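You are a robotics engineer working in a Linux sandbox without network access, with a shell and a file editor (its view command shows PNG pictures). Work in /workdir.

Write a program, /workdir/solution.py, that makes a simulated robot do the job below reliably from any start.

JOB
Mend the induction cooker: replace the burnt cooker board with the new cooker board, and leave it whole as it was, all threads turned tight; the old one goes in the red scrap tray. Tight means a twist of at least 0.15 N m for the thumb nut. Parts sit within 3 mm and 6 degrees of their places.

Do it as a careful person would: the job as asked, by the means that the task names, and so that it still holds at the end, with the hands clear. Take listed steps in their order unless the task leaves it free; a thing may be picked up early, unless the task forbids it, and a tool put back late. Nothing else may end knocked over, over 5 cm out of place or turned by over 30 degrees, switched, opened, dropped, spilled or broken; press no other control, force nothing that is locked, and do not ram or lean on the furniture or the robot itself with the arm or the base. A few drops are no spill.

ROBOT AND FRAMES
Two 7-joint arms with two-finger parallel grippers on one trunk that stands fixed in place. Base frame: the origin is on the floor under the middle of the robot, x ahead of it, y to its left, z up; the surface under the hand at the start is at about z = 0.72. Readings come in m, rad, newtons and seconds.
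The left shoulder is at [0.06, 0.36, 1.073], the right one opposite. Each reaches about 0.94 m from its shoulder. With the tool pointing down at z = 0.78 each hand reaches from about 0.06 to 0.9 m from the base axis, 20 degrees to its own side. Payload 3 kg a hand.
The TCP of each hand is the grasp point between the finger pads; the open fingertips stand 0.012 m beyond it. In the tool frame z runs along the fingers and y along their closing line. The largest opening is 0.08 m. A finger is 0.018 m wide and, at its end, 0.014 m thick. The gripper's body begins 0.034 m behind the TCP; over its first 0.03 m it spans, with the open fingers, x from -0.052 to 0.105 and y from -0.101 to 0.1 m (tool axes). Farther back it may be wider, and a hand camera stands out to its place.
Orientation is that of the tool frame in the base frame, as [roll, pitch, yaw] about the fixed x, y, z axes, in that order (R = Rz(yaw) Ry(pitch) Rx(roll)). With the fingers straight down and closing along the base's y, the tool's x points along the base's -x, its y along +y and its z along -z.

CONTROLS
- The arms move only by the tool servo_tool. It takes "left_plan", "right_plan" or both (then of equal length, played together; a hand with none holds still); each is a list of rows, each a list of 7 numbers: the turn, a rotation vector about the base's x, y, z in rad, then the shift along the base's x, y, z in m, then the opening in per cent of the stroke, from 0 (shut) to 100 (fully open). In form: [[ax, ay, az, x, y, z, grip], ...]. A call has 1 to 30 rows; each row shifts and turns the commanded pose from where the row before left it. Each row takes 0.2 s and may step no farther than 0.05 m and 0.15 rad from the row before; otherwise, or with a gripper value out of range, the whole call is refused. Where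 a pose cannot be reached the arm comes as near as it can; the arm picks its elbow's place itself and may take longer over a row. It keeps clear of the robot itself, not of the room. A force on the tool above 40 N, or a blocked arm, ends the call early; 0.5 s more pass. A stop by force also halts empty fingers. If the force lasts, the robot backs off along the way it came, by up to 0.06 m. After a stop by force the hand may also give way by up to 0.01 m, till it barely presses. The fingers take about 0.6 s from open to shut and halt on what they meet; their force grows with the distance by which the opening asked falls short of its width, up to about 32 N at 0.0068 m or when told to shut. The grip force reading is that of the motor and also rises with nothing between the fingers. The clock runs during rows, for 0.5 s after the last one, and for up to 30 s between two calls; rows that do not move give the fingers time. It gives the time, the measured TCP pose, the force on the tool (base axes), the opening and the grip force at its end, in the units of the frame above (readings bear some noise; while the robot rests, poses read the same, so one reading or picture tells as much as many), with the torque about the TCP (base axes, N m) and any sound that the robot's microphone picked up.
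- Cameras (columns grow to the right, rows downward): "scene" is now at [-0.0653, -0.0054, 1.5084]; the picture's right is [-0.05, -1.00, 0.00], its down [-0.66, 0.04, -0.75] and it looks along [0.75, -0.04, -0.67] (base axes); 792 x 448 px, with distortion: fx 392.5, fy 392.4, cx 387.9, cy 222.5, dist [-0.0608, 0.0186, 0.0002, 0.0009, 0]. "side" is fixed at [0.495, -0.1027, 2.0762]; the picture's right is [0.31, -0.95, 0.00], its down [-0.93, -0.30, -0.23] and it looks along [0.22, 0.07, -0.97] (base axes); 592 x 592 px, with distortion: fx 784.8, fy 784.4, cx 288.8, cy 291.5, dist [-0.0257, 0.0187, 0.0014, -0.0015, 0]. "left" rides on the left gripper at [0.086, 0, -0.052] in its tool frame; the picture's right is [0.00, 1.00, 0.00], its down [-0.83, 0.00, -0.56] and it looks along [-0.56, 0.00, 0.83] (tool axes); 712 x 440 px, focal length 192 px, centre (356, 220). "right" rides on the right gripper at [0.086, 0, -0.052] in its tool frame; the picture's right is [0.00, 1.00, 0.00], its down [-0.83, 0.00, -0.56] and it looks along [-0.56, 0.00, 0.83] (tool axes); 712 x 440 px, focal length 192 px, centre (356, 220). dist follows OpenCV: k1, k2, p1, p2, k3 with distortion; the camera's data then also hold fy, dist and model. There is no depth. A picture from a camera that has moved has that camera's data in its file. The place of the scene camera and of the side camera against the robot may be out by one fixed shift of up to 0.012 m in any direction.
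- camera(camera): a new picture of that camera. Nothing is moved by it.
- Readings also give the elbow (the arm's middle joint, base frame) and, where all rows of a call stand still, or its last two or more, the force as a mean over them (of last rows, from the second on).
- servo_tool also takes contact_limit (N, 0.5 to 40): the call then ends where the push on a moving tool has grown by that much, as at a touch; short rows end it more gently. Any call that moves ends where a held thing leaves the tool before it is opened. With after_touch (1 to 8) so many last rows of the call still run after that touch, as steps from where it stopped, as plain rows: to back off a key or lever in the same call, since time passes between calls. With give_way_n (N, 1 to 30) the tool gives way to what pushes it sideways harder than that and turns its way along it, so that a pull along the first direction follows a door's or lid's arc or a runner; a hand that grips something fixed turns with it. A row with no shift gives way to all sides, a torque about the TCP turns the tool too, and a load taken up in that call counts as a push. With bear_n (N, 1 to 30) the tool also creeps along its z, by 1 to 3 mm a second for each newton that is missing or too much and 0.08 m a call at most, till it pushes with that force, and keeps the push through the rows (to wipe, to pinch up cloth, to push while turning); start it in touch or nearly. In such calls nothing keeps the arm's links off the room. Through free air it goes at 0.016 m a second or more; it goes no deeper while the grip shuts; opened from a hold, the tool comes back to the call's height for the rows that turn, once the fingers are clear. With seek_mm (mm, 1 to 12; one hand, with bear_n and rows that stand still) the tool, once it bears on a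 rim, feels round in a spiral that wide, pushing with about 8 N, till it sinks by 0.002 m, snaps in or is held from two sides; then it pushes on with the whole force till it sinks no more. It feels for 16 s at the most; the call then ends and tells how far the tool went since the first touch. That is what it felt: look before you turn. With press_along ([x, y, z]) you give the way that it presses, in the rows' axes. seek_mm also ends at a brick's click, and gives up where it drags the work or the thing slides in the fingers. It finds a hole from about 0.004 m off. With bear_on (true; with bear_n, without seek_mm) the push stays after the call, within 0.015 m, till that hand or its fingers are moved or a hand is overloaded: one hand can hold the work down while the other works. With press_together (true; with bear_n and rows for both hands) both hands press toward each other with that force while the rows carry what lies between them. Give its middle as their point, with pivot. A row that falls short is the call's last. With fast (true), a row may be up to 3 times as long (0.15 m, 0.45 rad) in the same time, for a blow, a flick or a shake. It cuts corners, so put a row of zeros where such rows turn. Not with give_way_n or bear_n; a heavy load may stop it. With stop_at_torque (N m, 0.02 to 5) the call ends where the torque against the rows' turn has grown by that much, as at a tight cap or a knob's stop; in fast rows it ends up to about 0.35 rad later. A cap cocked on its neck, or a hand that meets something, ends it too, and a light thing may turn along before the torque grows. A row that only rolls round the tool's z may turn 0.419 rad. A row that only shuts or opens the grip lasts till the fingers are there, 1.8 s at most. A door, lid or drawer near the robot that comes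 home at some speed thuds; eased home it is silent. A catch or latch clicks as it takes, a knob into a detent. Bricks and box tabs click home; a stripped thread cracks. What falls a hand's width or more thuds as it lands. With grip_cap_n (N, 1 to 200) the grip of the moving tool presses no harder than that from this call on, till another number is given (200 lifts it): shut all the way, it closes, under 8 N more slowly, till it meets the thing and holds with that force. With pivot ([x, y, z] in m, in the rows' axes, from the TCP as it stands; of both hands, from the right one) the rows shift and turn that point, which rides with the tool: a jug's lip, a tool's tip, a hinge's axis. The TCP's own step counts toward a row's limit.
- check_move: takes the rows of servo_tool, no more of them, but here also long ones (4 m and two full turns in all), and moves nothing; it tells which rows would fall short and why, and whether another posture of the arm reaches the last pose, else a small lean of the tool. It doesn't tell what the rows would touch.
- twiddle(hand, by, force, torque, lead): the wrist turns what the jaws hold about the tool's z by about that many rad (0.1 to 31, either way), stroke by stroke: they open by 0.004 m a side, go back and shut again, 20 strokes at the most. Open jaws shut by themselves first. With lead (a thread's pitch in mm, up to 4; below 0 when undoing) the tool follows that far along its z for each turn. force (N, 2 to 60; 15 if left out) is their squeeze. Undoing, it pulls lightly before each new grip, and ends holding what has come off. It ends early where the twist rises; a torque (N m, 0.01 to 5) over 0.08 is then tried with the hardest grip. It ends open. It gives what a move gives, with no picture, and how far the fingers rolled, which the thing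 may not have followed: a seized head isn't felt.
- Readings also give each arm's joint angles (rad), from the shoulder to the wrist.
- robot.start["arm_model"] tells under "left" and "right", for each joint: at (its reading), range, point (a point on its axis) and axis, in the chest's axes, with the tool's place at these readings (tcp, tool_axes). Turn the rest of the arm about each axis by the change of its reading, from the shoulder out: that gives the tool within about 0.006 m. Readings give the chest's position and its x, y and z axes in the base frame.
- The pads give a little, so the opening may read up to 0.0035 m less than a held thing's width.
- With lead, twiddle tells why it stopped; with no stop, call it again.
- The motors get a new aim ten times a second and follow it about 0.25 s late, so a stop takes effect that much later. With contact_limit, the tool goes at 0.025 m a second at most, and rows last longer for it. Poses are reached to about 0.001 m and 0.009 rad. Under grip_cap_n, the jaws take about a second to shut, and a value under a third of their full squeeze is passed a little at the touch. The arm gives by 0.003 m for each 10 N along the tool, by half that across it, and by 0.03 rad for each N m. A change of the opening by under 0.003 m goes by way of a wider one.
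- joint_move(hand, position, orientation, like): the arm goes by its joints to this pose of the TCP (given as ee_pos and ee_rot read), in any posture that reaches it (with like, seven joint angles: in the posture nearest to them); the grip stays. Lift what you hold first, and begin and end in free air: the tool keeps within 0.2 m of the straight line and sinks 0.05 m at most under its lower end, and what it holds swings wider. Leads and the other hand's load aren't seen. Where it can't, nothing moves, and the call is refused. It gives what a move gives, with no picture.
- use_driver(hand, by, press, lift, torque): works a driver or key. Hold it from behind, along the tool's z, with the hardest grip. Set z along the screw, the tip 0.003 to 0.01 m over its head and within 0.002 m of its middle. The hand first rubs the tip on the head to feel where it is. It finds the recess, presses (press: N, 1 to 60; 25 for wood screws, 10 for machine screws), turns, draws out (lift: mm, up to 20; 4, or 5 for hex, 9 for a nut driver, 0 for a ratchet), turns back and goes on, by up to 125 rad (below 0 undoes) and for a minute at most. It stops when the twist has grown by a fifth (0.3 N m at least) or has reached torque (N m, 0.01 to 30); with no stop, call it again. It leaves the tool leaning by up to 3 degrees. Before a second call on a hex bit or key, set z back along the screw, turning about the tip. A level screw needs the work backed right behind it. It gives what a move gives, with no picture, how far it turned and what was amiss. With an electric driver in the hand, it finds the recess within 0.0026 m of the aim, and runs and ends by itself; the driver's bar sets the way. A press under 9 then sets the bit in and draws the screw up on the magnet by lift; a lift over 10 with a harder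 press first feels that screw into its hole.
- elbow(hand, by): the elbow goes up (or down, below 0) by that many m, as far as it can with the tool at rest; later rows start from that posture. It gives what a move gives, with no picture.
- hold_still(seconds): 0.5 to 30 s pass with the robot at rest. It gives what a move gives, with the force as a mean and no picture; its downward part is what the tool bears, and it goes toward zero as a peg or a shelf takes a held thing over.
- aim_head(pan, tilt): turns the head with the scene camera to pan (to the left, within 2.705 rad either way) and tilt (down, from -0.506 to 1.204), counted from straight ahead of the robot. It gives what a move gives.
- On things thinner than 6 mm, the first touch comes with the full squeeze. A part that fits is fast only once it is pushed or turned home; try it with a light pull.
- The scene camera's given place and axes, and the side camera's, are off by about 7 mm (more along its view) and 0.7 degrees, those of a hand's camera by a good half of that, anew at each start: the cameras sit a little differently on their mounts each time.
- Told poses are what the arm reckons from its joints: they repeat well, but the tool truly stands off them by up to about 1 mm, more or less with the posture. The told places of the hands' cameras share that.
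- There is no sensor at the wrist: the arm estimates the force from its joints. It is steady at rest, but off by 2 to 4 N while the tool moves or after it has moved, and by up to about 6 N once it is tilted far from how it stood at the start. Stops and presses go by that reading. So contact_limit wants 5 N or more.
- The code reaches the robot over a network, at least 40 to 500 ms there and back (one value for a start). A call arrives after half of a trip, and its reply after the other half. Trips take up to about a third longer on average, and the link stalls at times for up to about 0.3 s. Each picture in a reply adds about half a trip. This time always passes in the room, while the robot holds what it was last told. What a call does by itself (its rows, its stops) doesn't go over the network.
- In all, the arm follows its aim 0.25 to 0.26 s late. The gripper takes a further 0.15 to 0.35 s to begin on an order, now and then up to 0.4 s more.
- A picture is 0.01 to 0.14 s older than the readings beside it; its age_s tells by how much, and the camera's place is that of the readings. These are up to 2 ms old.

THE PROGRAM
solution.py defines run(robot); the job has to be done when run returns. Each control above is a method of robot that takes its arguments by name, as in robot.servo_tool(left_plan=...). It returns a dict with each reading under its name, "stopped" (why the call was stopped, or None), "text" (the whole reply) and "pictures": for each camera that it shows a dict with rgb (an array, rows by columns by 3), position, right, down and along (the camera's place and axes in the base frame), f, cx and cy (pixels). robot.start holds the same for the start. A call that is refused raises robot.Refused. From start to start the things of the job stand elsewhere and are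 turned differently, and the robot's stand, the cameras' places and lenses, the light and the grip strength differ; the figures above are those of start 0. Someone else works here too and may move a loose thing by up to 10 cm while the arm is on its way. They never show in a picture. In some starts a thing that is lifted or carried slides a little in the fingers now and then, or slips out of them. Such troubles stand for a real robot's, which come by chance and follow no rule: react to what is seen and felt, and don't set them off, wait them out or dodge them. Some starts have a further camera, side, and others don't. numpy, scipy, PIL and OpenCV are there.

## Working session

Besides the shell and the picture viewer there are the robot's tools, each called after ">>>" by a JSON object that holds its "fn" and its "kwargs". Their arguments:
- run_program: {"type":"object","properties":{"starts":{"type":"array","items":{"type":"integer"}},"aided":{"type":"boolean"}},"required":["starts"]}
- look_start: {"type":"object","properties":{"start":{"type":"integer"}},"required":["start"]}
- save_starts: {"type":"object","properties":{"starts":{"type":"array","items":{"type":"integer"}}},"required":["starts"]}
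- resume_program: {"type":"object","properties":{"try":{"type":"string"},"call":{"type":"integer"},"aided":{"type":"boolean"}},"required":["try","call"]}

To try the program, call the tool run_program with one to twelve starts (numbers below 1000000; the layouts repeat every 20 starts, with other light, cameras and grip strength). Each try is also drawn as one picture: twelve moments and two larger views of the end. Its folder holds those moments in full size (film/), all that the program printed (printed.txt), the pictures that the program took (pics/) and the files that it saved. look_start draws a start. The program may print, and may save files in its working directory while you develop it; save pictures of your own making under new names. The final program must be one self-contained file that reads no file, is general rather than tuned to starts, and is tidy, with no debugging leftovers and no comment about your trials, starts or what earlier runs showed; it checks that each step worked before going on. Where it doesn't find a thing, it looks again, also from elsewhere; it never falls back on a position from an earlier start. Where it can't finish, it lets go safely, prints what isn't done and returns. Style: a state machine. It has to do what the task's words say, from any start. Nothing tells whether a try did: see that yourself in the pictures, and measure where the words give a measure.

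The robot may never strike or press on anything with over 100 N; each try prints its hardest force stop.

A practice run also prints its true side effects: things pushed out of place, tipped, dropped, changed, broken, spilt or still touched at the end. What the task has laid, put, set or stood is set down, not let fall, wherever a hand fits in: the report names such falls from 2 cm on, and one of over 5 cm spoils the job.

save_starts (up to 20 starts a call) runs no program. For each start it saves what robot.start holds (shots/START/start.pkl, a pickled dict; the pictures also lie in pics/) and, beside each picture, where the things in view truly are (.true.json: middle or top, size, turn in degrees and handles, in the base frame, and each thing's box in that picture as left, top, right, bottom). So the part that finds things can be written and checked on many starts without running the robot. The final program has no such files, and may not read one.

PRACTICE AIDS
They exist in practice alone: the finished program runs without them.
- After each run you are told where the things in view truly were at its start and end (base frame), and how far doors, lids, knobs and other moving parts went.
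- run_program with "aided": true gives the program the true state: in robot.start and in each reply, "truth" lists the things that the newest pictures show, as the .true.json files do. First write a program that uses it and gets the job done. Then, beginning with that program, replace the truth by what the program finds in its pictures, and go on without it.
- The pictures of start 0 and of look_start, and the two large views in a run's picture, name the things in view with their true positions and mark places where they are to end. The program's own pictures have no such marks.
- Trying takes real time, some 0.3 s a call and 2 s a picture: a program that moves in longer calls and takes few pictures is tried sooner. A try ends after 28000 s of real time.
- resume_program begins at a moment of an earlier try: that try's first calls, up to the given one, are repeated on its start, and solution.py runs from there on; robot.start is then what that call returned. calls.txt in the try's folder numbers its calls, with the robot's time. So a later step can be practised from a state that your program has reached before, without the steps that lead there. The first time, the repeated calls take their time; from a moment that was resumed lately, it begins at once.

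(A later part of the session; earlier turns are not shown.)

View /workdir/runs/005_start0/film.png

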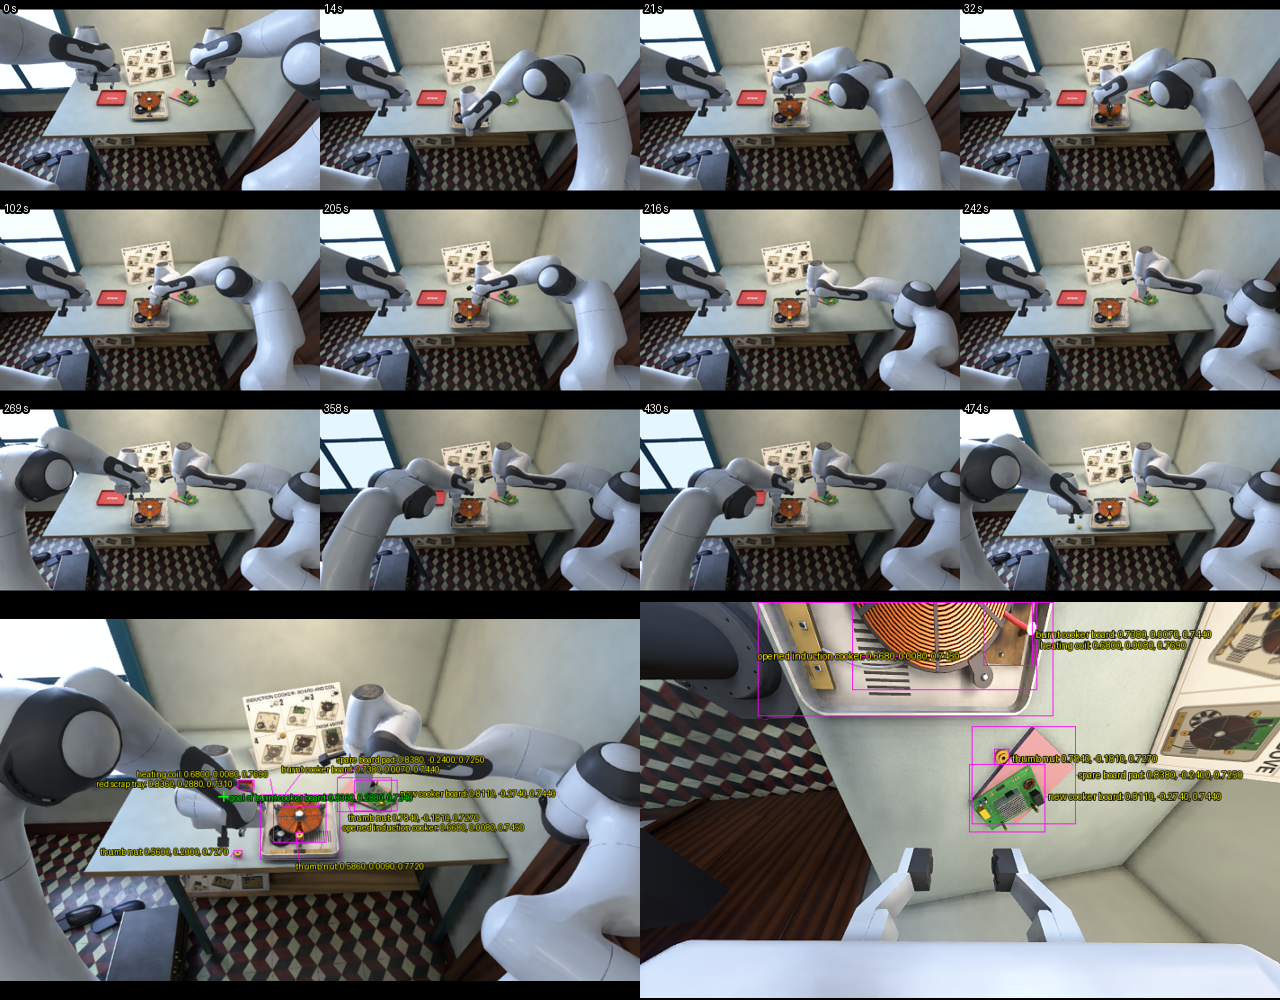

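```bash
cd /workdir; cat > dev/lib.py <<'EOF'
import math
import numpy as np
import cv2
from scipy.spatial.transform import Rotation as Rot

DOWN = np.diag([-1.0, 1.0, -1.0])
def rot(v): return Rot.from_rotvec(np.asarray(v,float)).as_matrix()
def rotvec(R): return Rot.from_matrix(R).as_rotvec()
def rz(a): return rot([0, 0, a])
def wrap(a): return (a+math.pi)%(2*math.pi)-math.pi
def tool(yaw, lean=(0,0,0)): return rot(lean)@rz(yaw)@DOWN

class Rig:
    def __init__(s, robot):
        s.robot=robot; s.r=robot.start
    def call(s, name, **kw):
        r=getattr(s.robot,name)(**kw)
        if 'left_ee_pos' in r: s.r=r
        return r

class Arm:
    def __init__(s, rig, hand):
        s.rig=rig; s.robot = rig.robot; s.hand = hand; s.grip = 100*min(1,rig.r[hand+'_gripper_width']/0.08)
        s.side=1 if hand=='left' else -1; s.sh=np.array([0.06,0.36*s.side,1.073])
    def get(s,k): return np.array(s.rig.r[s.hand+'_'+k])
    p=property(lambda s:s.get('ee_pos')); F=property(lambda s:s.get('force')); T=property(lambda s:s.get('ft_torque'))
    w=property(lambda s:float(s.get('gripper_width'))); q=property(lambda s:s.get('joint angles'))
    R=property(lambda s:Rot.from_euler('xyz', s.get('ee_rot')).as_matrix())
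    @property
    def lean(s):
        a=np.cross([0,0,-1],s.R[:,2]); n=np.linalg.norm(a)
        return a*(math.asin(min(n,1))/n if n>1e-9 else 1)
    def az(s,p): return math.atan2(p[1]-s.sh[1],p[0]-s.sh[0])
    @property
    def yaw(s):
        M=rot(-s.lean)@s.R@DOWN; y=math.atan2(M[1,0],M[0,0]); g=s.az(s.p)+s.side*s.q[6]
        return g+wrap(y-g)
    def rows(s, p=None, yaw=None, grip=None, lean=(0,0,0), step=0.04, turn=0.14, n=1):
        p = s.p if p is None else np.array(p,float); y0=s.yaw; yaw = y0 if yaw is None else yaw; l0=s.lean; lean=np.array(lean,float)
        if grip is not None: s.grip = grip
        d = p - s.p
        n = max(n, math.ceil(np.linalg.norm(d)/step), math.ceil((abs(yaw-y0)+np.linalg.norm(lean-l0))/turn))
        Rs=[tool(y0+(yaw-y0)*k/n,l0+(lean-l0)*k/n) for k in range(n+1)]
        return [list(rotvec(Rs[k+1]@Rs[k].T))+list(d/n)+[s.grip] for k in range(n)]
    def play(s, rows, **kw):
        for i in range(0, len(rows), 30):
            r = s.rig.call('servo_tool',**{s.hand+'_plan': [[float(x) for x in q] for q in rows[i:i+30]]}, **kw)
            if r['stopped']:
                print('STOPPED', r['stopped'])
                if 'blocked' in r['stopped']: raise SystemExit
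                break
        return r
    def go(s, p=None, yaw=None, grip=None, lean=(0,0,0), step=0.04, turn=0.14, n=1, **kw):
        return s.play(s.rows(p, yaw, grip, lean, step, turn, n), **kw)
    def jaws(s,g,**kw):
        s.grip=g; return s.play([[0]*6+[g]],**kw)
    def cam(s): return s.robot.camera(camera=s.hand)
    def show(s, tag=''):
        r=s.rig.r
        print(tag, s.hand, 't', r['t'], 'p', s.p.round(4), 'yaw %.3f'%s.yaw, s.lean[:2].round(3), 'F', s.F, 'T', s.T, 'w', s.w, 'ff', r[s.hand+'_finger_force'], 'q', s.q.round(2).tolist(), (r['stopped'] or '')[:70])

def truth(r, names=None):
    for t in r['truth']:
        if names is None or t['name'] in names: print('   ',t['name'],t.get('centre'),t['yaw'],t.get('tilt'),t.get('foot_top_z'))
def things(r, name):
    return [t for t in r['truth'] if t['name']==name]
def extra(r):
    return [l for l in r['text'].split('\n') if not l.startswith(('left_','right_','chest','head','t:'))]
EOF
cat > dev/e5.py <<'EOF'
def run(robot):
    rig=Rig(robot); L = Arm(rig,'left'); A = Arm(rig,'right')
    L.go([0.5,0.38,0.95],0)
    n=min((t['centre'] for t in things(robot.start,'thumb nut')),key=lambda p:p[0])
    A.go([n[0],n[1],0.83],-1.0,grip=40); A.show()
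    for k in range(3):
        A.go([n[0],n[1],0.83],-1.0); A.show('corr')
    for k in range(3):
        A.play([[0,0,0,0.0003,0,0,40]]); A.show('small')
    A.play([[0,0,0,0,0,0,40]]); A.show('zero')
    A.go([n[0],n[1],0.779],-1.0,step=0.01); A.go([n[0],n[1],0.779],-1.0); A.show('at nut')
    tot=0
    for k in range(9):
        z=A.R[:,2]
        roll=[list(-z*0.41)+[0,0,0,0]]*11
        A.play([[0]*6+[0]]+roll); A.show('turned'); tot+=4.51
        A.play([[0,0,0,0,0,0.0007,0]]*1) 
        if k>=6:
            A.play([[0,0,0,0,0,0.001,0]]*2); A.show('pulled'); truth(A.cam(),['thumb nut']); A.play([[0,0,0,0,0,-0.001,0]]*2)
        if k==8: break
        z=A.R[:,2]
        A.play([[0]*6+[36]]+[list(z*0.41)+[0,0,0,36]]*11); A.show('back %.1f'%tot)
        if k in(0,5,6,7): truth(A.cam(),['thumb nut'])
    A.grip=0
    A.go(A.p+[0,0,0.015],step=0.002,contact_limit=6); A.show('lifted'); truth(A.cam(),['thumb nut','opened induction cooker'])
EOF
cat dev/lib.py dev/e5.py > solution.py
```

```text
(no output)
```

>>> {"fn": "run_program", "kwargs": {"starts": [1,7,12,18], "aided": true}}

```text
start 1: the program ran to its end; ended at 104 s after 52 calls; force stops 0; side effects: ic nut3 is still touched; picture: runs/006_start1/film.png
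truly, at the start (base frame, m): new cooker board middle [0.671, -0.246, 0.741], turned -165.0 degrees; heating coil middle [0.757, 0.01, 0.769], turned -90.0 degrees; thumb nut middle [0.808, -0.069, 0.772], turned -90.0 degrees; thumb nut middle [0.808, 0.089, 0.772], turned -90.0 degrees; thumb nut middle [0.663, 0.01, 0.772], turned -90.0 degrees; burnt cooker board middle [0.815, 0.01, 0.744], turned -90.0 degrees; scrap top [0.814, 0.326, 0.724], turned -59.0 degrees; opened induction cooker middle [0.745, 0.01, 0.745], turned -90.0 degrees; spare board pad middle [0.771, -0.232, 0.725], turned -88.0 degrees; red scrap tray middle [0.814, 0.326, 0.731], turned -59.0 degrees
truly, at the end (base frame, m): new cooker board middle [0.671, -0.246, 0.741], turned -165.0 degrees; heating coil middle [0.757, 0.01, 0.769], turned -90.0 degrees; thumb nut middle [0.808, -0.069, 0.772], turned -90.0 degrees; thumb nut middle [0.808, 0.089, 0.772], turned -90.0 degrees; thumb nut middle [0.663, 0.01, 0.793], turned 50.0 degrees; burnt cooker board middle [0.815, 0.01, 0.744], turned -90.0 degrees; scrap top [0.814, 0.326, 0.724], turned -59.0 degrees; opened induction cooker middle [0.745, 0.01, 0.745], turned -90.0 degrees; spare board pad middle [0.771, -0.232, 0.725], turned -88.0 degrees; red scrap tray middle [0.814, 0.326, 0.731], turned -59.0 degrees
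37] yaw 3.514 [ 0.009 -0.008] F [-2.4  0.4 -4.3] T [-0.02  0.09 -0.01] w 0.0214 ff 41.0 q [-0.02, 1.06, 0.74, 1.48, -0.82, 0.92, -2.55] 
    thumb nut [0.808, -0.069, 0.772] -90.0 0 [0.764, 0.779]
    thumb nut [0.808, 0.089, 0.772] -90.0 0 [0.764, 0.779]
    thumb nut [0.663, 0.01, 0.777] -109.0 0 [0.769, 0.784]
back 31.6 right t 79.6 p [0.663  0.0092 0.7839] yaw -1.013 [ 0.013 -0.008] F [-0.9  0.4 -1.2] T [ 0.14 -0.02  0.01] w 0.0285 ff 0.1 q [0.57, 0.87, -0.03, 1.52, 0.04, 0.74, 1.53] 
    thumb nut [0.808, -0.069, 0.772] -90.0 0 [0.764, 0.779]
    thumb nut [0.808, 0.089, 0.772] -90.0 0 [0.764, 0.779]
    thumb nut [0.663, 0.01, 0.777] -109.0 0 [0.769, 0.784]
turned right t 83.9 p [0.6623 0.0096 0.7843] yaw 3.512 [ 0.013 -0.005] F [-6.  0.  2.] T [-0.1  -0.14 -0.06] w 0.0214 ff 41.4 q [-0.02, 1.06, 0.74, 1.48, -0.81, 0.92, -2.55] 
pulled right t 86.3 p [0.6623 0.0096 0.7843] yaw 3.515 [ 0.013 -0.005] F [-3.6 -0.6 -3.3] T [ 0.27 -0.01  0.1 ] w 0.0214 ff 41.1 q [-0.02, 1.06, 0.74, 1.48, -0.81, 0.92, -2.56] 
    thumb nut [0.808, -0.069, 0.772] -90.0 0 [0.764, 0.779]
    thumb nut [0.808, 0.089, 0.772] -90.0 0 [0.764, 0.779]
    thumb nut [0.663, 0.01, 0.777] 150.0 0 [0.77, 0.785]
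back 36.1 right t 92.2 p [0.6634 0.0101 0.7845] yaw -1.015 [0.013 0.   ] F [-0.7 -0.5  0.5] T [ 0.24 -0.04 -0.11] w 0.0285 ff 0.1 q [0.58, 0.87, -0.03, 1.52, 0.05, 0.75, 1.53] 
    thumb nut [0.808, -0.069, 0.772] -90.0 0 [0.764, 0.779]
    thumb nut [0.808, 0.089, 0.772] -90.0 0 [0.764, 0.779]
    thumb nut [0.663, 0.01, 0.777] 150.0 0 [0.77, 0.785]
turned right t 96.3 p [0.6629 0.0097 0.7847] yaw 3.509 [0.012 0.   ] F [-0.4  0.4  1.1] T [0.11 0.02 0.03] w 0.0211 ff 41.0 q [-0.02, 1.06, 0.73, 1.47, -0.8, 0.92, -2.56] 
pulled right t 98.7 p [0.6627 0.01   0.7866] yaw 3.505 [0.014 0.001] F [-0.7 -0.7 -0.9] T [ 0.18 -0.14 -0.05] w 0.0211 ff 41.1 q [-0.02, 1.05, 0.73, 1.47, -0.8, 0.92, -2.55] 
    thumb nut [0.808, -0.069, 0.772] -90.0 0 [0.764, 0.779]
    thumb nut [0.808, 0.089, 0.772] -90.0 0 [0.764, 0.779]
    thumb nut [0.663, 0.01, 0.78] 50.0 1 [0.772, 0.787]
lifted right t 103.0 p [0.6628 0.0099 0.7998] yaw 3.505 [-0.004  0.001] F [-1.5  1.4 -1.9] T [ 0.   -0.07 -0.07] w 0.0211 ff 41.3 q [-0.01, 1.03, 0.74, 1.47, -0.79, 0.95, -2.55] 
    thumb nut [0.808, -0.069, 0.772] -90.0 0 [0.764, 0.779]
    thumb nut [0.808, 0.089, 0.772] -90.0 0 [0.764, 0.779]
    thumb nut [0.663, 0.01, 0.793] 50.0 0 [0.785, 0.8]
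    opened induction cooker [0.745, 0.01, 0.745] -90.0 0 [0.72, 0.771]

start 7: the program ran to its end; ended at 96 s after 52 calls; force stops 0; side effects: ic nut3 is still touched; picture: runs/006_start7/film.png
truly, at the start (base frame, m): new cooker board middle [0.798, -0.409, 0.743], turned 52.0 degrees; heating coil middle [0.757, -0.09, 0.769], turned -90.0 degrees; thumb nut middle [0.808, -0.169, 0.772], turned -90.0 degrees; thumb nut middle [0.808, -0.011, 0.772], turned -90.0 degrees; thumb nut middle [0.663, -0.09, 0.772], turned -90.0 degrees; burnt cooker board middle [0.815, -0.09, 0.744], turned -90.0 degrees; scrap top [0.764, 0.21, 0.724], turned -55.0 degrees; red scrap tray middle [0.764, 0.21, 0.731], turned -55.0 degrees; opened induction cooker middle [0.745, -0.09, 0.745], turned -90.0 degrees
truly, at the end (base frame, m): new cooker board middle [0.798, -0.409, 0.743], turned 52.0 degrees; heating coil middle [0.757, -0.09, 0.769], turned -90.0 degrees; thumb nut middle [0.808, -0.169, 0.772], turned -90.0 degrees; thumb nut middle [0.808, -0.011, 0.772], turned -90.0 degrees; thumb nut middle [0.663, -0.09, 0.794], turned 63.0 degrees; burnt cooker board middle [0.815, -0.09, 0.744], turned -90.0 degrees; scrap top [0.764, 0.21, 0.724], turned -55.0 degrees; opened induction cooker middle [0.745, -0.09, 0.745], turned -90.0 degrees; spare board pad middle [0.844, -0.335, 0.725], turned -110.0 degrees; red scrap tray middle [0.764, 0.21, 0.731], turned -55.0 degrees
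F [ 0.5 -0.1 -1.9] T [ 0.16 -0.02 -0.01] w 0.0206 ff 41.8 q [-0.3, 1.03, 0.86, 1.66, -0.94, 0.94, -2.58] 
    thumb nut [0.808, -0.169, 0.772] -90.0 0 [0.764, 0.779]
    thumb nut [0.808, -0.011, 0.772] -90.0 0 [0.764, 0.779]
    thumb nut [0.663, -0.09, 0.777] -86.0 0 [0.769, 0.784]
back 31.6 right t 74.4 p [ 0.6633 -0.0901  0.7848] yaw -1.008 [-0.016  0.022] F [ 0.7 -1.   0.1] T [ 0.16  0.04 -0.13] w 0.0286 ff 0.0 q [0.32, 0.76, 0.11, 1.72, -0.13, 0.7, 1.51] 
    thumb nut [0.808, -0.169, 0.772] -90.0 0 [0.764, 0.779]
    thumb nut [0.808, -0.011, 0.772] -90.0 0 [0.764, 0.779]
    thumb nut [0.663, -0.09, 0.777] -86.0 0 [0.769, 0.784]
turned right t 78.2 p [ 0.6625 -0.0898  0.7851] yaw 3.514 [-0.02   0.018] F [-1.   1.2  1.1] T [-0.18 -0.03  0.02] w 0.0206 ff 42.0 q [-0.3, 1.03, 0.86, 1.66, -0.95, 0.95, -2.57] 
pulled right t 80.2 p [ 0.6625 -0.0898  0.7851] yaw 3.508 [-0.018  0.019] F [ 0.9  2.5 -3.7] T [-0.18 -0.01  0.02] w 0.0206 ff 41.8 q [-0.3, 1.03, 0.86, 1.66, -0.95, 0.95, -2.57] 
    thumb nut [0.808, -0.169, 0.772] -90.0 0 [0.764, 0.779]
    thumb nut [0.808, -0.011, 0.772] -90.0 0 [0.764, 0.779]
    thumb nut [0.663, -0.09, 0.777] 166.0 0 [0.77, 0.785]
back 36.1 right t 85.6 p [ 0.6631 -0.0897  0.7846] yaw -0.999 [-0.02   0.018] F [1.2 0.2 0.8] T [ 0.02 -0.02 -0.04] w 0.0286 ff 0.1 q [0.31, 0.76, 0.12, 1.72, -0.15, 0.69, 1.52] 
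    thumb nut [0.808, -0.169, 0.772] -90.0 0 [0.764, 0.779]
    thumb nut [0.808, -0.011, 0.772] -90.0 0 [0.764, 0.779]
    thumb nut [0.663, -0.09, 0.777] 167.0 0 [0.77, 0.785]
turned right t 89.6 p [ 0.6633 -0.0899  0.7852] yaw 3.518 [-0.023  0.019] F [0.  1.3 2.6] T [ 0.    0.11 -0.1 ] w 0.0209 ff 42.0 q [-0.3, 1.03, 0.86, 1.66, -0.95, 0.95, -2.58] 
pulled right t 91.6 p [ 0.663  -0.0902  0.7876] yaw 3.512 [-0.022  0.019] F [ 1.   0.6 -1.3] T [-0.04  0.14 -0.23] w 0.0209 ff 42.2 q [-0.3, 1.03, 0.86, 1.66, -0.95, 0.95, -2.57] 
    thumb nut [0.808, -0.169, 0.772] -90.0 0 [0.764, 0.779]
    thumb nut [0.808, -0.011, 0.772] -90.0 0 [0.764, 0.779]
    thumb nut [0.663, -0.09, 0.78] 63.0 3 [0.772, 0.788]
lifted right t 95.3 p [ 0.6629 -0.0907  0.8009] yaw 3.514 [ 0.005 -0.   ] F [0.7 0.1 0.1] T [ 0.1   0.12 -0.12] w 0.0209 ff 41.5 q [-0.33, 1.0, 0.88, 1.7, -0.94, 0.92, -2.57] 
    thumb nut [0.808, -0.169, 0.772] -90.0 0 [0.764, 0.779]
    thumb nut [0.808, -0.011, 0.772] -90.0 0 [0.764, 0.779]
    thumb nut [0.663, -0.09, 0.794] 63.0 1 [0.786, 0.801]
    opened induction cooker [0.745, -0.09, 0.745] -90.0 0 [0.72, 0.771]

start 12: the program ran to its end; ended at 88 s after 52 calls; force stops 0; side effects: ic nut3 is still touched; picture: runs/006_start12/film.png
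truly, at the start (base frame, m): new cooker board middle [0.843, -0.235, 0.744], turned 178.0 degrees; heating coil middle [0.757, 0.01, 0.769], turned -90.0 degrees; thumb nut middle [0.808, -0.069, 0.772], turned -90.0 degrees; thumb nut middle [0.808, 0.089, 0.772], turned -90.0 degrees; thumb nut middle [0.663, 0.01, 0.772], turned -90.0 degrees; burnt cooker board middle [0.815, 0.01, 0.744], turned -90.0 degrees; scrap top [0.816, 0.292, 0.724], turned -106.0 degrees; spare board pad middle [0.861, -0.247, 0.725], turned -82.0 degrees; red scrap tray middle [0.816, 0.292, 0.731], turned -106.0 degrees; opened induction cooker middle [0.745, 0.01, 0.745], turned -90.0 degrees
truly, at the end (base frame, m): new cooker board middle [0.843, -0.235, 0.744], turned 178.0 degrees; heating coil middle [0.757, 0.01, 0.769], turned -90.0 degrees; thumb nut middle [0.807, -0.069, 0.772], turned -90.0 degrees; thumb nut middle [0.808, 0.089, 0.772], turned -90.0 degrees; thumb nut middle [0.662, 0.01, 0.793], turned 22.0 degrees; burnt cooker board middle [0.814, 0.01, 0.744], turned -90.0 degrees; scrap top [0.816, 0.292, 0.724], turned -106.0 degrees; opened induction cooker middle [0.744, 0.01, 0.745], turned -90.0 degrees; red scrap tray middle [0.816, 0.292, 0.731], turned -106.0 degrees; spare board pad middle [0.861, -0.247, 0.725], turned -82.0 degrees
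.008 -0.017] F [ 0.   1.1 -3.8] T [ 0.13  0.03 -0.15] w 0.0205 ff 40.1 q [-0.04, 1.08, 0.77, 1.48, -0.87, 0.93, -2.52] 
    thumb nut [0.807, -0.069, 0.772] -90.0 0 [0.764, 0.779]
    thumb nut [0.808, 0.089, 0.772] -90.0 0 [0.764, 0.779]
    thumb nut [0.662, 0.011, 0.777] -122.0 0 [0.769, 0.784]
back 31.6 right t 68.8 p [0.6627 0.0101 0.7841] yaw -1.006 [ 0.009 -0.018] F [-0.9 -0.4  1.1] T [ 0.06  0.01 -0.02] w 0.0284 ff 0.1 q [0.55, 0.86, 0.01, 1.53, -0.01, 0.73, 1.56] 
    thumb nut [0.807, -0.069, 0.772] -90.0 0 [0.764, 0.779]
    thumb nut [0.808, 0.089, 0.772] -90.0 0 [0.764, 0.779]
    thumb nut [0.662, 0.011, 0.777] -122.0 0 [0.769, 0.784]
turned right t 72.7 p [0.6629 0.0103 0.7847] yaw 3.514 [ 0.011 -0.016] F [-1.9 -0.3  3.4] T [ 0.08  0.01 -0.08] w 0.0209 ff 40.7 q [-0.04, 1.08, 0.77, 1.48, -0.87, 0.93, -2.53] 
pulled right t 74.5 p [0.6629 0.0103 0.7847] yaw 3.514 [ 0.01  -0.016] F [-0.2  1.3 -3.6] T [ 0.12 -0.03 -0.07] w 0.0209 ff 40.9 q [-0.04, 1.08, 0.77, 1.48, -0.87, 0.93, -2.53] 
    thumb nut [0.807, -0.069, 0.772] -90.0 0 [0.764, 0.779]
    thumb nut [0.808, 0.089, 0.772] -90.0 0 [0.764, 0.779]
    thumb nut [0.662, 0.011, 0.777] 130.0 0 [0.77, 0.785]
back 36.1 right t 79.1 p [0.6635 0.0096 0.7847] yaw -1.009 [ 0.014 -0.022] F [-1.4  0.3  0.2] T [-0.14  0.05  0.04] w 0.0288 ff 0.1 q [0.52, 0.86, 0.03, 1.54, -0.03, 0.72, 1.58] 
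    thumb nut [0.807, -0.069, 0.772] -90.0 0 [0.764, 0.779]
    thumb nut [0.808, 0.089, 0.772] -90.0 0 [0.764, 0.779]
    thumb nut [0.662, 0.011, 0.777] 130.0 0 [0.77, 0.785]
turned right t 82.6 p [0.6625 0.0105 0.7851] yaw 3.514 [ 0.019 -0.019] F [-0.9  0.5  3.7] T [0.14 0.16 0.  ] w 0.0209 ff 41.2 q [-0.04, 1.07, 0.76, 1.48, -0.85, 0.91, -2.53] 
pulled right t 84.4 p [0.6625 0.0106 0.7873] yaw 3.511 [ 0.021 -0.019] F [ 0.  -1.   0.4] T [ 0.21 -0.06 -0.05] w 0.0209 ff 41.2 q [-0.06, 1.08, 0.78, 1.48, -0.87, 0.92, -2.52] 
    thumb nut [0.807, -0.069, 0.772] -90.0 0 [0.764, 0.779]
    thumb nut [0.808, 0.089, 0.772] -90.0 0 [0.764, 0.779]
    thumb nut [0.662, 0.011, 0.78] 23.0 2 [0.772, 0.788]
lifted right t 87.8 p [0.6631 0.0099 0.8004] yaw 3.508 [ 0.001 -0.002] F [-1.5 -0.4  0.1] T [ 0.14  0.15 -0.11] w 0.0209 ff 40.8 q [-0.05, 1.06, 0.79, 1.47, -0.85, 0.97, -2.53] 
    thumb nut [0.807, -0.069, 0.772] -90.0 0 [0.764, 0.779]
    thumb nut [0.808, 0.089, 0.772] -90.0 0 [0.764, 0.779]
    thumb nut [0.662, 0.01, 0.794] 22.0 1 [0.786, 0.801]
    opened induction cooker [0.744, 0.01, 0.745] -90.0 0 [0.72, 0.771]

start 18: the program ran to its end; ended at 92 s after 52 calls; force stops 0; side effects: ic nut3 is still touched; picture: runs/006_start18/film.png
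truly, at the start (base frame, m): new cooker board middle [0.798, -0.226, 0.744], turned 95.0 degrees; heating coil middle [0.757, 0.01, 0.769], turned -90.0 degrees; thumb nut middle [0.808, -0.069, 0.772], turned -90.0 degrees; thumb nut middle [0.808, 0.089, 0.772], turned -90.0 degrees; thumb nut middle [0.663, 0.01, 0.772], turned -90.0 degrees; burnt cooker board middle [0.815, 0.01, 0.744], turned -90.0 degrees; scrap top [0.763, 0.312, 0.724], turned -86.0 degrees; red scrap tray middle [0.763, 0.312, 0.731], turned -86.0 degrees; spare board pad middle [0.829, -0.222, 0.725], turned -96.0 degrees; opened induction cooker middle [0.745, 0.01, 0.745], turned -90.0 degrees
truly, at the end (base frame, m): new cooker board middle [0.798, -0.226, 0.744], turned 95.0 degrees; heating coil middle [0.757, 0.01, 0.769], turned -90.0 degrees; thumb nut middle [0.808, -0.069, 0.772], turned -90.0 degrees; thumb nut middle [0.808, 0.089, 0.772], turned -90.0 degrees; thumb nut middle [0.663, 0.009, 0.793], turned 22.0 degrees; burnt cooker board middle [0.815, 0.01, 0.744], turned -90.0 degrees; scrap top [0.763, 0.312, 0.724], turned -86.0 degrees; opened induction cooker middle [0.745, 0.01, 0.745], turned -90.0 degrees; spare board pad middle [0.829, -0.222, 0.725], turned -96.0 degrees; red scrap tray middle [0.763, 0.312, 0.731], turned -86.0 degrees; cooker leaflet middle [1.105, 0.015, 0.853], turned -80.0 degrees
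2 0.7833] yaw 3.517 [0.005 0.002] F [-3.2  2.2 -5.2] T [-0.38 -0.2  -0.04] w 0.0209 ff 42.1 q [-0.04, 1.08, 0.77, 1.46, -0.85, 0.95, -2.54] 
    thumb nut [0.808, -0.069, 0.772] -90.0 0 [0.764, 0.779]
    thumb nut [0.808, 0.089, 0.772] -90.0 0 [0.764, 0.779]
    thumb nut [0.663, 0.01, 0.777] -121.0 0 [0.769, 0.784]
back 31.6 right t 72.1 p [0.6633 0.0104 0.784 ] yaw -1.006 [0.007 0.006] F [ 0.5  0.3 -0.6] T [-0.02 -0.18 -0.01] w 0.0287 ff 0.0 q [0.54, 0.88, 0.01, 1.5, 0.0, 0.76, 1.55] 
    thumb nut [0.808, -0.069, 0.772] -90.0 0 [0.764, 0.779]
    thumb nut [0.808, 0.089, 0.772] -90.0 0 [0.764, 0.779]
    thumb nut [0.663, 0.01, 0.777] -121.0 0 [0.769, 0.784]
turned right t 75.8 p [0.6634 0.0103 0.7844] yaw 3.514 [0.003 0.009] F [-2.1  0.7  2.1] T [-0.42 -0.3  -0.04] w 0.0209 ff 41.8 q [-0.04, 1.09, 0.77, 1.45, -0.84, 0.96, -2.55] 
pulled right t 77.7 p [0.6634 0.0103 0.7844] yaw 3.510 [0.005 0.011] F [ 1.7  1.6 -6.4] T [-0.27 -0.07 -0.05] w 0.0209 ff 42.3 q [-0.04, 1.09, 0.77, 1.45, -0.84, 0.96, -2.54] 
    thumb nut [0.808, -0.069, 0.772] -90.0 0 [0.764, 0.779]
    thumb nut [0.808, 0.089, 0.772] -90.0 0 [0.764, 0.779]
    thumb nut [0.663, 0.01, 0.777] 130.0 0 [0.77, 0.785]
back 36.1 right t 82.6 p [0.6635 0.0101 0.7841] yaw -1.011 [0.011 0.017] F [ 0.5  0.  -0.7] T [-0.09 -0.11 -0.03] w 0.0287 ff 0.0 q [0.53, 0.88, 0.02, 1.5, 0.0, 0.78, 1.55] 
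    thumb nut [0.808, -0.069, 0.772] -90.0 0 [0.764, 0.779]
    thumb nut [0.808, 0.089, 0.772] -90.0 0 [0.764, 0.779]
    thumb nut [0.663, 0.01, 0.777] 130.0 0 [0.77, 0.785]
turned right t 86.3 p [0.6634 0.0105 0.7847] yaw 3.516 [0.007 0.016] F [-0.2  0.3  2.5] T [-0.35 -0.29 -0.11] w 0.0209 ff 41.9 q [-0.04, 1.09, 0.77, 1.44, -0.83, 0.96, -2.56] 
pulled right t 88.2 p [0.6633 0.0104 0.787 ] yaw 3.512 [0.008 0.016] F [ 1.   1.2 -2.1] T [-0.41 -0.17 -0.05] w 0.0209 ff 41.9 q [-0.04, 1.08, 0.78, 1.45, -0.83, 0.97, -2.56] 
    thumb nut [0.808, -0.069, 0.772] -90.0 0 [0.764, 0.779]
    thumb nut [0.808, 0.089, 0.772] -90.0 0 [0.764, 0.779]
    thumb nut [0.663, 0.01, 0.78] 22.0 2 [0.773, 0.788]
lifted right t 91.8 p [0.6633 0.0099 0.8005] yaw 3.512 [0.002 0.004] F [-0.1  0.  -3. ] T [-0.15 -0.16 -0.09] w 0.0209 ff 42.4 q [-0.04, 1.05, 0.78, 1.47, -0.83, 0.97, -2.55] 
    thumb nut [0.808, -0.069, 0.772] -90.0 0 [0.764, 0.779]
    thumb nut [0.808, 0.089, 0.772] -90.0 0 [0.764, 0.779]
    thumb nut [0.663, 0.009, 0.794] 22.0 1 [0.786, 0.801]
    opened induction cooker [0.745, 0.01, 0.745] -90.0 0 [0.72, 0.771]
```

```bash
cd /workdir; ls -ld --time-style=full-iso runs/006_*/printed.txt runs/006_*/solution.py; head -16 runs/006_start12/printed.txt | cut -c1-150; head -12 runs/006_start7/printed.txt | cut -c1-150
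```

```text
-rw-r--r-- 1 agent agent 6749 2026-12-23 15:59:58.097798538 +0000 runs/006_start1/printed.txt
-rw-r--r-- 1 agent agent 4565 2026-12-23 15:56:54.171090825 +0000 runs/006_start1/solution.py
-rw-r--r-- 1 agent agent 6754 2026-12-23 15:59:30.461797528 +0000 runs/006_start12/printed.txt
-rw-r--r-- 1 agent agent 4565 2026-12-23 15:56:53.431000749 +0000 runs/006_start12/solution.py
-rw-r--r-- 1 agent agent 6734 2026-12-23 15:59:52.281798326 +0000 runs/006_start18/printed.txt
-rw-r--r-- 1 agent agent 4565 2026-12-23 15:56:53.712632663 +0000 runs/006_start18/solution.py
-rw-r--r-- 1 agent agent 6781 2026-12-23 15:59:39.801797870 +0000 runs/006_start7/printed.txt
-rw-r--r-- 1 agent agent 4565 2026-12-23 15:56:54.413165391 +0000 runs/006_start7/solution.py
 right t 4.4 p [0.6631 0.0089 0.8305] yaw -0.999 [ 0.003 -0.   ] F [-0.7 -0.7 -0.7] T [-0.01 -0.07 -0.13] w 0.0324 ff 0.0 q [0.55, 0.78, 0.0, 1.54, 0.
corr right t 5.2 p [0.6629 0.0105 0.8305] yaw -0.999 [-0.005 -0.001] F [-1.7  0.4  0.1] T [-0.07 -0.11 -0.06] w 0.0324 ff 0.1 q [0.56, 0.79, -0.0, 1.5
corr right t 6.7 p [0.663  0.0103 0.8297] yaw -1.007 [ 0.003 -0.   ] F [-1.4 -0.2  0.4] T [ 0.09 -0.09  0.27] w 0.0324 ff 0.1 q [0.55, 0.79, 0.0, 1.53
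corr right t 7.5 p [0.663  0.0102 0.8297] yaw -0.999 [ 0.003 -0.   ] F [-1.3 -0.2  0.3] T [ 0.07 -0.15  0.09] w 0.0324 ff 0.0 q [0.55, 0.79, 0.0, 1.53
small right t 8.3 p [0.663  0.0103 0.8297] yaw -0.999 [ 0.003 -0.   ] F [-1.2 -0.4  0.5] T [ 0.03 -0.16  0.05] w 0.0324 ff 0.0 q [0.55, 0.79, 0.0, 1.5
small right t 9.1 p [0.664  0.0104 0.8296] yaw -0.999 [ 0.003 -0.   ] F [-1.4 -0.3  1. ] T [-0.08 -0.23 -0.02] w 0.0324 ff 0.0 q [0.55, 0.79, 0.0, 1.5
small right t 9.9 p [0.6641 0.0104 0.8295] yaw -0.999 [ 0.003 -0.   ] F [-1.3 -0.3  1.1] T [-0.04 -0.22 -0.05] w 0.0324 ff 0.0 q [0.55, 0.79, 0.0, 1.5
zero right t 10.7 p [0.6641 0.0104 0.8296] yaw -0.999 [ 0.003 -0.   ] F [-1.6 -0.2  1.2] T [-0.02 -0.26 -0.05] w 0.0324 ff 0.0 q [0.55, 0.79, 0.0, 1.5
at nut right t 13.3 p [0.6626 0.0098 0.7792] yaw -0.999 [-0.005 -0.001] F [0.1 0.  0.4] T [-0.01  0.31 -0.11] w 0.0324 ff 0.0 q [0.56, 0.88, -0.01, 1.
turned right t 16.7 p [0.6635 0.0098 0.7798] yaw 3.517 [-0.    -0.004] F [ 1.6 -1.6  2.5] T [-0.1  -0.03 -0.06] w 0.0205 ff 40.9 q [-0.01, 1.07, 0.73,
back 4.5 right t 20.9 p [0.6625 0.0104 0.7797] yaw -1.004 [ 0.001 -0.006] F [-1.2  1.4  0.5] T [-0.09 -0.03 -0.06] w 0.0284 ff 0.0 q [0.56, 0.88, -0.0
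    thumb nut [0.808, -0.069, 0.772] -90.0 0 [0.764, 0.779]
    thumb nut [0.808, 0.089, 0.772] -90.0 0 [0.764, 0.779]
    thumb nut [0.662, 0.01, 0.772] 167.0 0 [0.765, 0.78]
turned right t 24.5 p [0.6627 0.0099 0.7806] yaw 3.512 [ 0.005 -0.008] F [-3.3 -3.5  2.9] T [ 0.1   0.07 -0.04] w 0.0209 ff 41.1 q [-0.02, 1.07, 0.74,
back 9.0 right t 28.7 p [0.6631 0.0098 0.7807] yaw -1.004 [ 0.003 -0.011] F [-1.4 -0.3  0.7] T [ 0.09  0.01 -0.14] w 0.0288 ff 0.2 q [0.56, 0.88, -0.0
 right t 5.1 p [ 0.6626 -0.0906  0.8301] yaw -1.008 [-0.002  0.003] F [ 0.9 -1.2  1.7] T [ 0.12 -0.05 -0.09] w 0.0322 ff 0.2 q [0.33, 0.66, 0.1, 1.77,
corr right t 6.0 p [ 0.6637 -0.0903  0.8299] yaw -0.995 [ 0. -0.] F [ 0.3 -0.8  2. ] T [ 0.08 -0.04 -0.08] w 0.0322 ff 0.0 q [0.32, 0.66, 0.1, 1.77, -
corr right t 6.9 p [ 0.6623 -0.0894  0.8298] yaw -0.995 [ 0. -0.] F [-0.4 -1.4  1.3] T [ 0.24 -0.12 -0.06] w 0.0322 ff 0.1 q [0.33, 0.66, 0.1, 1.77, -
corr right t 7.8 p [ 0.6628 -0.0905  0.8299] yaw -1.004 [ 0. -0.] F [-0.3 -0.9  0.6] T [ 0.21 -0.07 -0.08] w 0.0322 ff 0.1 q [0.33, 0.66, 0.1, 1.77, -
small right t 8.8 p [ 0.6635 -0.0904  0.83  ] yaw -1.004 [ 0. -0.] F [-1.  -0.7  0.5] T [ 0.14 -0.12 -0.11] w 0.0322 ff 0.0 q [0.33, 0.66, 0.1, 1.77, 
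small right t 9.7 p [ 0.6634 -0.0904  0.83  ] yaw -1.004 [ 0. -0.] F [-1.  -0.6  0.4] T [ 0.13 -0.11 -0.11] w 0.0322 ff 0.0 q [0.33, 0.66, 0.1, 1.77, 
small right t 10.6 p [ 0.6634 -0.0904  0.83  ] yaw -1.004 [ 0. -0.] F [-1.  -0.7  0.3] T [ 0.12 -0.11 -0.1 ] w 0.0322 ff 0.0 q [0.33, 0.66, 0.1, 1.77,
zero right t 11.5 p [ 0.6634 -0.0904  0.83  ] yaw -1.004 [ 0. -0.] F [-0.9 -0.6  0.2] T [ 0.13 -0.11 -0.1 ] w 0.0322 ff 0.1 q [0.33, 0.66, 0.1, 1.77, 
at nut right t 14.4 p [ 0.6625 -0.0906  0.7789] yaw -0.995 [ 0. -0.] F [ 0.7 -1.7 -0.1] T [ 0.21  0.06 -0.09] w 0.0322 ff 0.0 q [0.34, 0.76, 0.09, 1.7
turned right t 18.1 p [ 0.6626 -0.0901  0.78  ] yaw 3.514 [-0.003 -0.003] F [-1.4 -0.6  2.5] T [ 0.08  0.01 -0.2 ] w 0.0206 ff 42.5 q [-0.29, 1.02, 0.
back 4.5 right t 22.3 p [ 0.6632 -0.0906  0.7798] yaw -1.002 [-0.005  0.004] F [ 1.  -0.9 -2.1] T [0.09 0.07 0.02] w 0.0286 ff 0.1 q [0.34, 0.76, 0.08
    thumb nut [0.808, -0.169, 0.772] -90.0 0 [0.764, 0.779]
```

```bash
cd /workdir; python3 - <<'EOF'
s=open('dev/lib.py').read()
a=s.index("    def rows(s"); b=s.index("    def cam(s)")
s=s[:a]+'''    def sync(s): s.cp=s.p; s.cy=s.yaw; s.cl=s.lean
    def rows(s, p=None, yaw=None, grip=None, lean=None, step=0.04, turn=0.14, n=1):
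        if not hasattr(s,'cp'): s.sync()
        p = s.cp if p is None else np.array(p,float); y0=s.cy; yaw = y0 if yaw is None else yaw; l0=s.cl; lean=np.zeros(3) if lean is None else np.array(lean,float)
        if grip is not None: s.grip = grip
        d = p - s.cp
        n = max(n, math.ceil(np.linalg.norm(d)/step-1e-6), math.ceil((abs(yaw-y0)+np.linalg.norm(lean-l0))/turn-1e-6))
        Rs=[tool(y0+(yaw-y0)*k/n,l0+(lean-l0)*k/n) for k in range(n+1)]
        s.cp,s.cy,s.cl=p,yaw,lean
        return [list(rotvec(Rs[k+1]@Rs[k].T))+list(d/n)+[s.grip] for k in range(n)]
    def play(s, rows, **kw):
        for i in range(0, len(rows), 30):
            r = s.rig.call('servo_tool',**{s.hand+'_plan': [[float(x) for x in q] for q in rows[i:i+30]]}, **kw)
            if r['stopped']:
                print('STOPPED', r['stopped'][:200]); s.sync()
                if 'blocked' in r['stopped']: raise SystemExit
                break
        if 'bear_n' in kw: s.sync()
        e=[l for l in extra(r)]
        if e and not r['stopped']: print('   note',e)
        return r
    def go(s, p=None, yaw=None, grip=None, lean=None, step=0.04, turn=0.14, n=1, **kw):
        return s.play(s.rows(p, yaw, grip, lean, step, turn, n), **kw)
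    def up(s,dz,**kw): return s.go(s.cp+[0,0,dz],**kw)
    def settle(s,p,yaw):
        s.go(p,yaw)
        for k in range(3):
            e=np.array(p)-s.p
            if np.linalg.norm(e[:2])<0.0005 and np.linalg.norm(s.lean)<0.008: break
            s.go(s.cp+e*0.7,lean=s.cl-0.7*s.lean); s.cp=np.array(p,float); s.cl=np.zeros(3)
    def jaws(s,g,**kw):
        s.grip=g; return s.play([[0]*6+[g]],**kw)
'''+s[b:]
open('dev/lib.py','w').write(s)
EOF
cat > dev/e6.py <<'EOF'
def survey(A,c,tag):
    for yaw,dz,off in [(0,0.13,0.03),(1.3,0.11,0.03),(-1.0,0.11,0.03),(0,0.09,-0.02)]:
        yaw*=-A.side
        p=np.array([c[0],c[1],0.72+dz])-tool(yaw)[:,0]*off
        A.go(p,yaw); r=A.cam()
    return r
def unscrew(H,n):
    mid=H.az(n)-H.side*0.6
    H.go([n[0],n[1],0.83],mid-2.0,grip=38); H.go([n[0],n[1],0.795]); H.cam()
    H.go([n[0],n[1],0.779],step=0.004); H.cam()
    for k in range(14):
        H.grip=0
        rows=[[0]*6+[0]]+H.rows(yaw=mid+2.0,turn=0.41)
        z=H.p[2]
        H.play(rows+H.rows(H.cp+[0,0,0.0026],n=2)); dz=H.p[2]-z
        if k>=7: H.show('pull %d %.4f'%(k,dz))
        if k>=8 and dz>0.0018: break
        H.play(H.rows(H.cp-[0,0,0.002])+H.rows(grip=36)+H.rows(yaw=mid-2.0,turn=0.41))
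    H.cam()
    H.up(0.012,step=0.002,contact_limit=6); H.show('lifted'); truth(H.cam(),['thumb nut']); H.up(0.01)
def setdown(H,xy,yaw,z):
    H.go([xy[0],xy[1],H.cp[2]],yaw); H.go([xy[0],xy[1],z+0.006],step=0.02); H.cam()
    H.up(-0.012,step=0.0007,contact_limit=5); H.show('set')
def run(robot):
    rig=Rig(robot); L = Arm(rig,'left'); A = Arm(rig,'right')
    HL=[0.5,0.38,0.95]; HR=[0.5,-0.38,0.95]
    L.go(HL,0)
    A.go([0.6115,0.01,0.80],np.pi/2,grip=25)
    A.go([0.6115,0.01,0.762]); A.go([0.6115,0.01,0.754],step=0.001,contact_limit=8); A.jaws(0)
    A.go(A.cp+[-0.08,0,0],step=0.004); A.go(A.cp+[0.003,0,0])
    A.jaws(25); A.up(0.08); r=A.cam()
    c=things(r,'opened induction cooker')[0]['centre']
    nuts=sorted([t['centre'] for t in things(r,'thumb nut')],key=lambda p:p[1]); print(nuts)
    for H,n,spot in [(A,nuts[0],[0.56,-0.24]),(A,nuts[1],[0.56,-0.31]),(L,nuts[2],[0.56,0.48])]:
        if H is L:
            A.up(0.05); A.go(HR,0); L.go([0.65,0.1,0.9])
        unscrew(H,n)
        setdown(H,spot,0,0.735)
        H.jaws(45); H.cam(); H.up(0.02); truth(H.cam(),['thumb nut']); H.up(0.06); H.cam()
    r=survey(L,c,'no nuts'); k=things(r,'heating coil')[0]; truth(r)
    ck=np.array(k['centre'])
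    L.go([ck[0]-0.002,ck[1],0.80],0,grip=50); L.cam(); L.up(-0.021,step=0.002,contact_limit=8); L.cam(); L.jaws(0); L.show('coil grip'); L.cam()
    L.up(0.015,step=0.002); L.show('coil up'); truth(L.cam(),['heating coil']); L.up(0.015); L.cam()
    setdown(L,[0.60,0.29],0,0.741); L.jaws(60); L.cam(); L.up(0.04); truth(L.cam(),['heating coil']); L.up(0.04); L.cam()
    r=survey(L,c,'no coil'); b=things(r,'burnt cooker board')[0]; truth(r)
    th=math.radians(b['yaw']); bc=b['centre']
    L.go([bc[0],bc[1],0.80],th,grip=70); L.cam(); L.go([bc[0],bc[1],0.77]); L.cam();L.go([bc[0],bc[1],0.750],step=0.002,contact_limit=8); L.show(); L.cam(); L.jaws(0); L.show('board grip'); L.cam()
    L.up(0.015,step=0.002); L.show('board up'); truth(L.cam(),['burnt cooker board']); L.up(0.045); L.cam()
    setdown(L,[0.83,0.288],math.radians(-92),0.744); L.jaws(70); L.cam(); L.up(0.08); truth(L.cam(),['burnt cooker board'])
    survey(L,c,'empty'); L.go(HL,0)
    A.go([0.6,-0.1,0.9]); r=survey(A,c,'empty'); truth(r)
    survey(A,[0.74,0.01],'empty')
EOF
cat dev/lib.py dev/e6.py > solution.py
```

```text
(no output)
```

>>> {"fn": "run_program", "kwargs": {"starts": [0], "aided": true}}

```text
start 0: the program ran to its end; ended at 419 s after 211 calls; force stops 0; side effects: ic base was pushed out of place; picture: runs/007_start0/film.png
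truly, at the start (base frame, m): new cooker board middle [0.811, -0.274, 0.744], turned -146.0 degrees; heating coil middle [0.757, 0.01, 0.769], turned -90.0 degrees; thumb nut middle [0.808, -0.069, 0.772], turned -90.0 degrees; thumb nut middle [0.808, 0.089, 0.772], turned -90.0 degrees; thumb nut middle [0.663, 0.01, 0.772], turned -90.0 degrees; burnt cooker board middle [0.815, 0.01, 0.744], turned -90.0 degrees; scrap top [0.836, 0.288, 0.724], turned -92.0 degrees; spare board pad middle [0.838, -0.24, 0.725], turned -125.0 degrees; opened induction cooker middle [0.745, 0.01, 0.745], turned -90.0 degrees; red scrap tray middle [0.836, 0.288, 0.731], turned -92.0 degrees
truly, at the end (base frame, m): new cooker board middle [0.811, -0.274, 0.744], turned -146.0 degrees; heating coil middle [0.601, 0.289, 0.741], turned -91.0 degrees; thumb nut middle [0.559, -0.24, 0.727], turned -138.0 degrees; thumb nut middle [0.645, 0.286, 0.728], turned -6.0 degrees; thumb nut middle [0.561, -0.31, 0.727], turned 85.0 degrees; burnt cooker board middle [0.831, 0.288, 0.738], turned -91.0 degrees; scrap top [0.836, 0.288, 0.724], turned -92.0 degrees; opened induction cooker middle [0.668, 0.009, 0.745], turned -90.0 degrees; spare board pad middle [0.838, -0.24, 0.725], turned -125.0 degrees; red scrap tray middle [0.836, 0.288, 0.731], turned -92.0 degrees; cooker leaflet middle [1.143, 0.005, 0.853], turned -70.0 degrees
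 about the tool's z of: [2.793, -3.316]"]
   note ["left joints allow a turn about the tool's z of: [2.443, -3.665]"]
   note ["left joints allow a turn about the tool's z of: [2.443, -3.665]"]
STOPPED stopped in row 13 (left hand): the force on the tool changed by as much as was asked; the commanded pose now lies on the row's line, as far along as the tool got
set left t 373.1 p [0.8307 0.2874 0.7437] yaw -1.601 [-0.    -0.002] F [-1.7  0.9  0.7] T [-0.12 -0.27 -0.21] w 0.0398 ff 32.1 q [-0.06, 1.24, 0.28, 0.96, -0.32, 0.97, -1.39] stopped in row 13 (left hand): the force on the tool changed by as muc
   note ["left joints allow a turn about the tool's z of: [2.443, -3.665]"]
   note ["left joints allow a turn about the tool's z of: [2.443, -3.84]"]
    burnt cooker board [0.831, 0.288, 0.738] -91.0 0 [0.724, 0.752]
   note ["left joints allow a turn about the tool's z of: [4.538, -1.92]"]
   note ["left joints allow a turn about the tool's z of: [3.316, -3.142]"]
   note ["left joints allow a turn about the tool's z of: [5.585, -1.047]"]
   note ["left joints allow a turn about the tool's z of: [4.712, -1.92]"]
   note ["left joints allow a turn about the tool's z of: [3.665, -2.094]"]
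   note ["right joints allow a turn about the tool's z of: [1.745, -4.712]"]
   note ["right joints allow a turn about the tool's z of: [1.745, -4.538]"]
   note ["right joints allow a turn about the tool's z of: [3.142, -3.316]"]
   note ["right joints allow a turn about the tool's z of: [0.873, -5.585]"]
   note ["right joints allow a turn about the tool's z of: [1.92, -4.712]"]
    new cooker board [0.811, -0.274, 0.744] -146.0 0 [0.73, 0.758]
    heating coil [0.601, 0.289, 0.741] -91.0 6 [0.718, 0.763]
    thumb nut [0.559, -0.24, 0.727] -138.0 0 [0.72, 0.734]
    thumb nut [0.645, 0.286, 0.728] -6.0 6 [0.719, 0.737]
    thumb nut [0.561, -0.31, 0.727] 85.0 0 [0.72, 0.734]
    burnt cooker board [0.831, 0.288, 0.738] -91.0 0 [0.724, 0.752]
    scrap None -92.0 None None
    opened induction cooker [0.668, 0.009, 0.745] -90.0 0 [0.72, 0.771]
    spare board pad [0.838, -0.24, 0.725] -125.0 0 [0.72, 0.73]
    red scrap tray [0.836, 0.288, 0.731] -92.0 0 [0.72, 0.742]
   note ["right joints allow a turn about the tool's z of: [1.571, -4.189]"]
   note ["right joints allow a turn about the tool's z of: [2.793, -2.967]"]
   note ["right joints allow a turn about the tool's z of: [0.698, -5.411]"]
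   note ["right joints allow a turn about the tool's z of: [1.745, -4.538]"]
```

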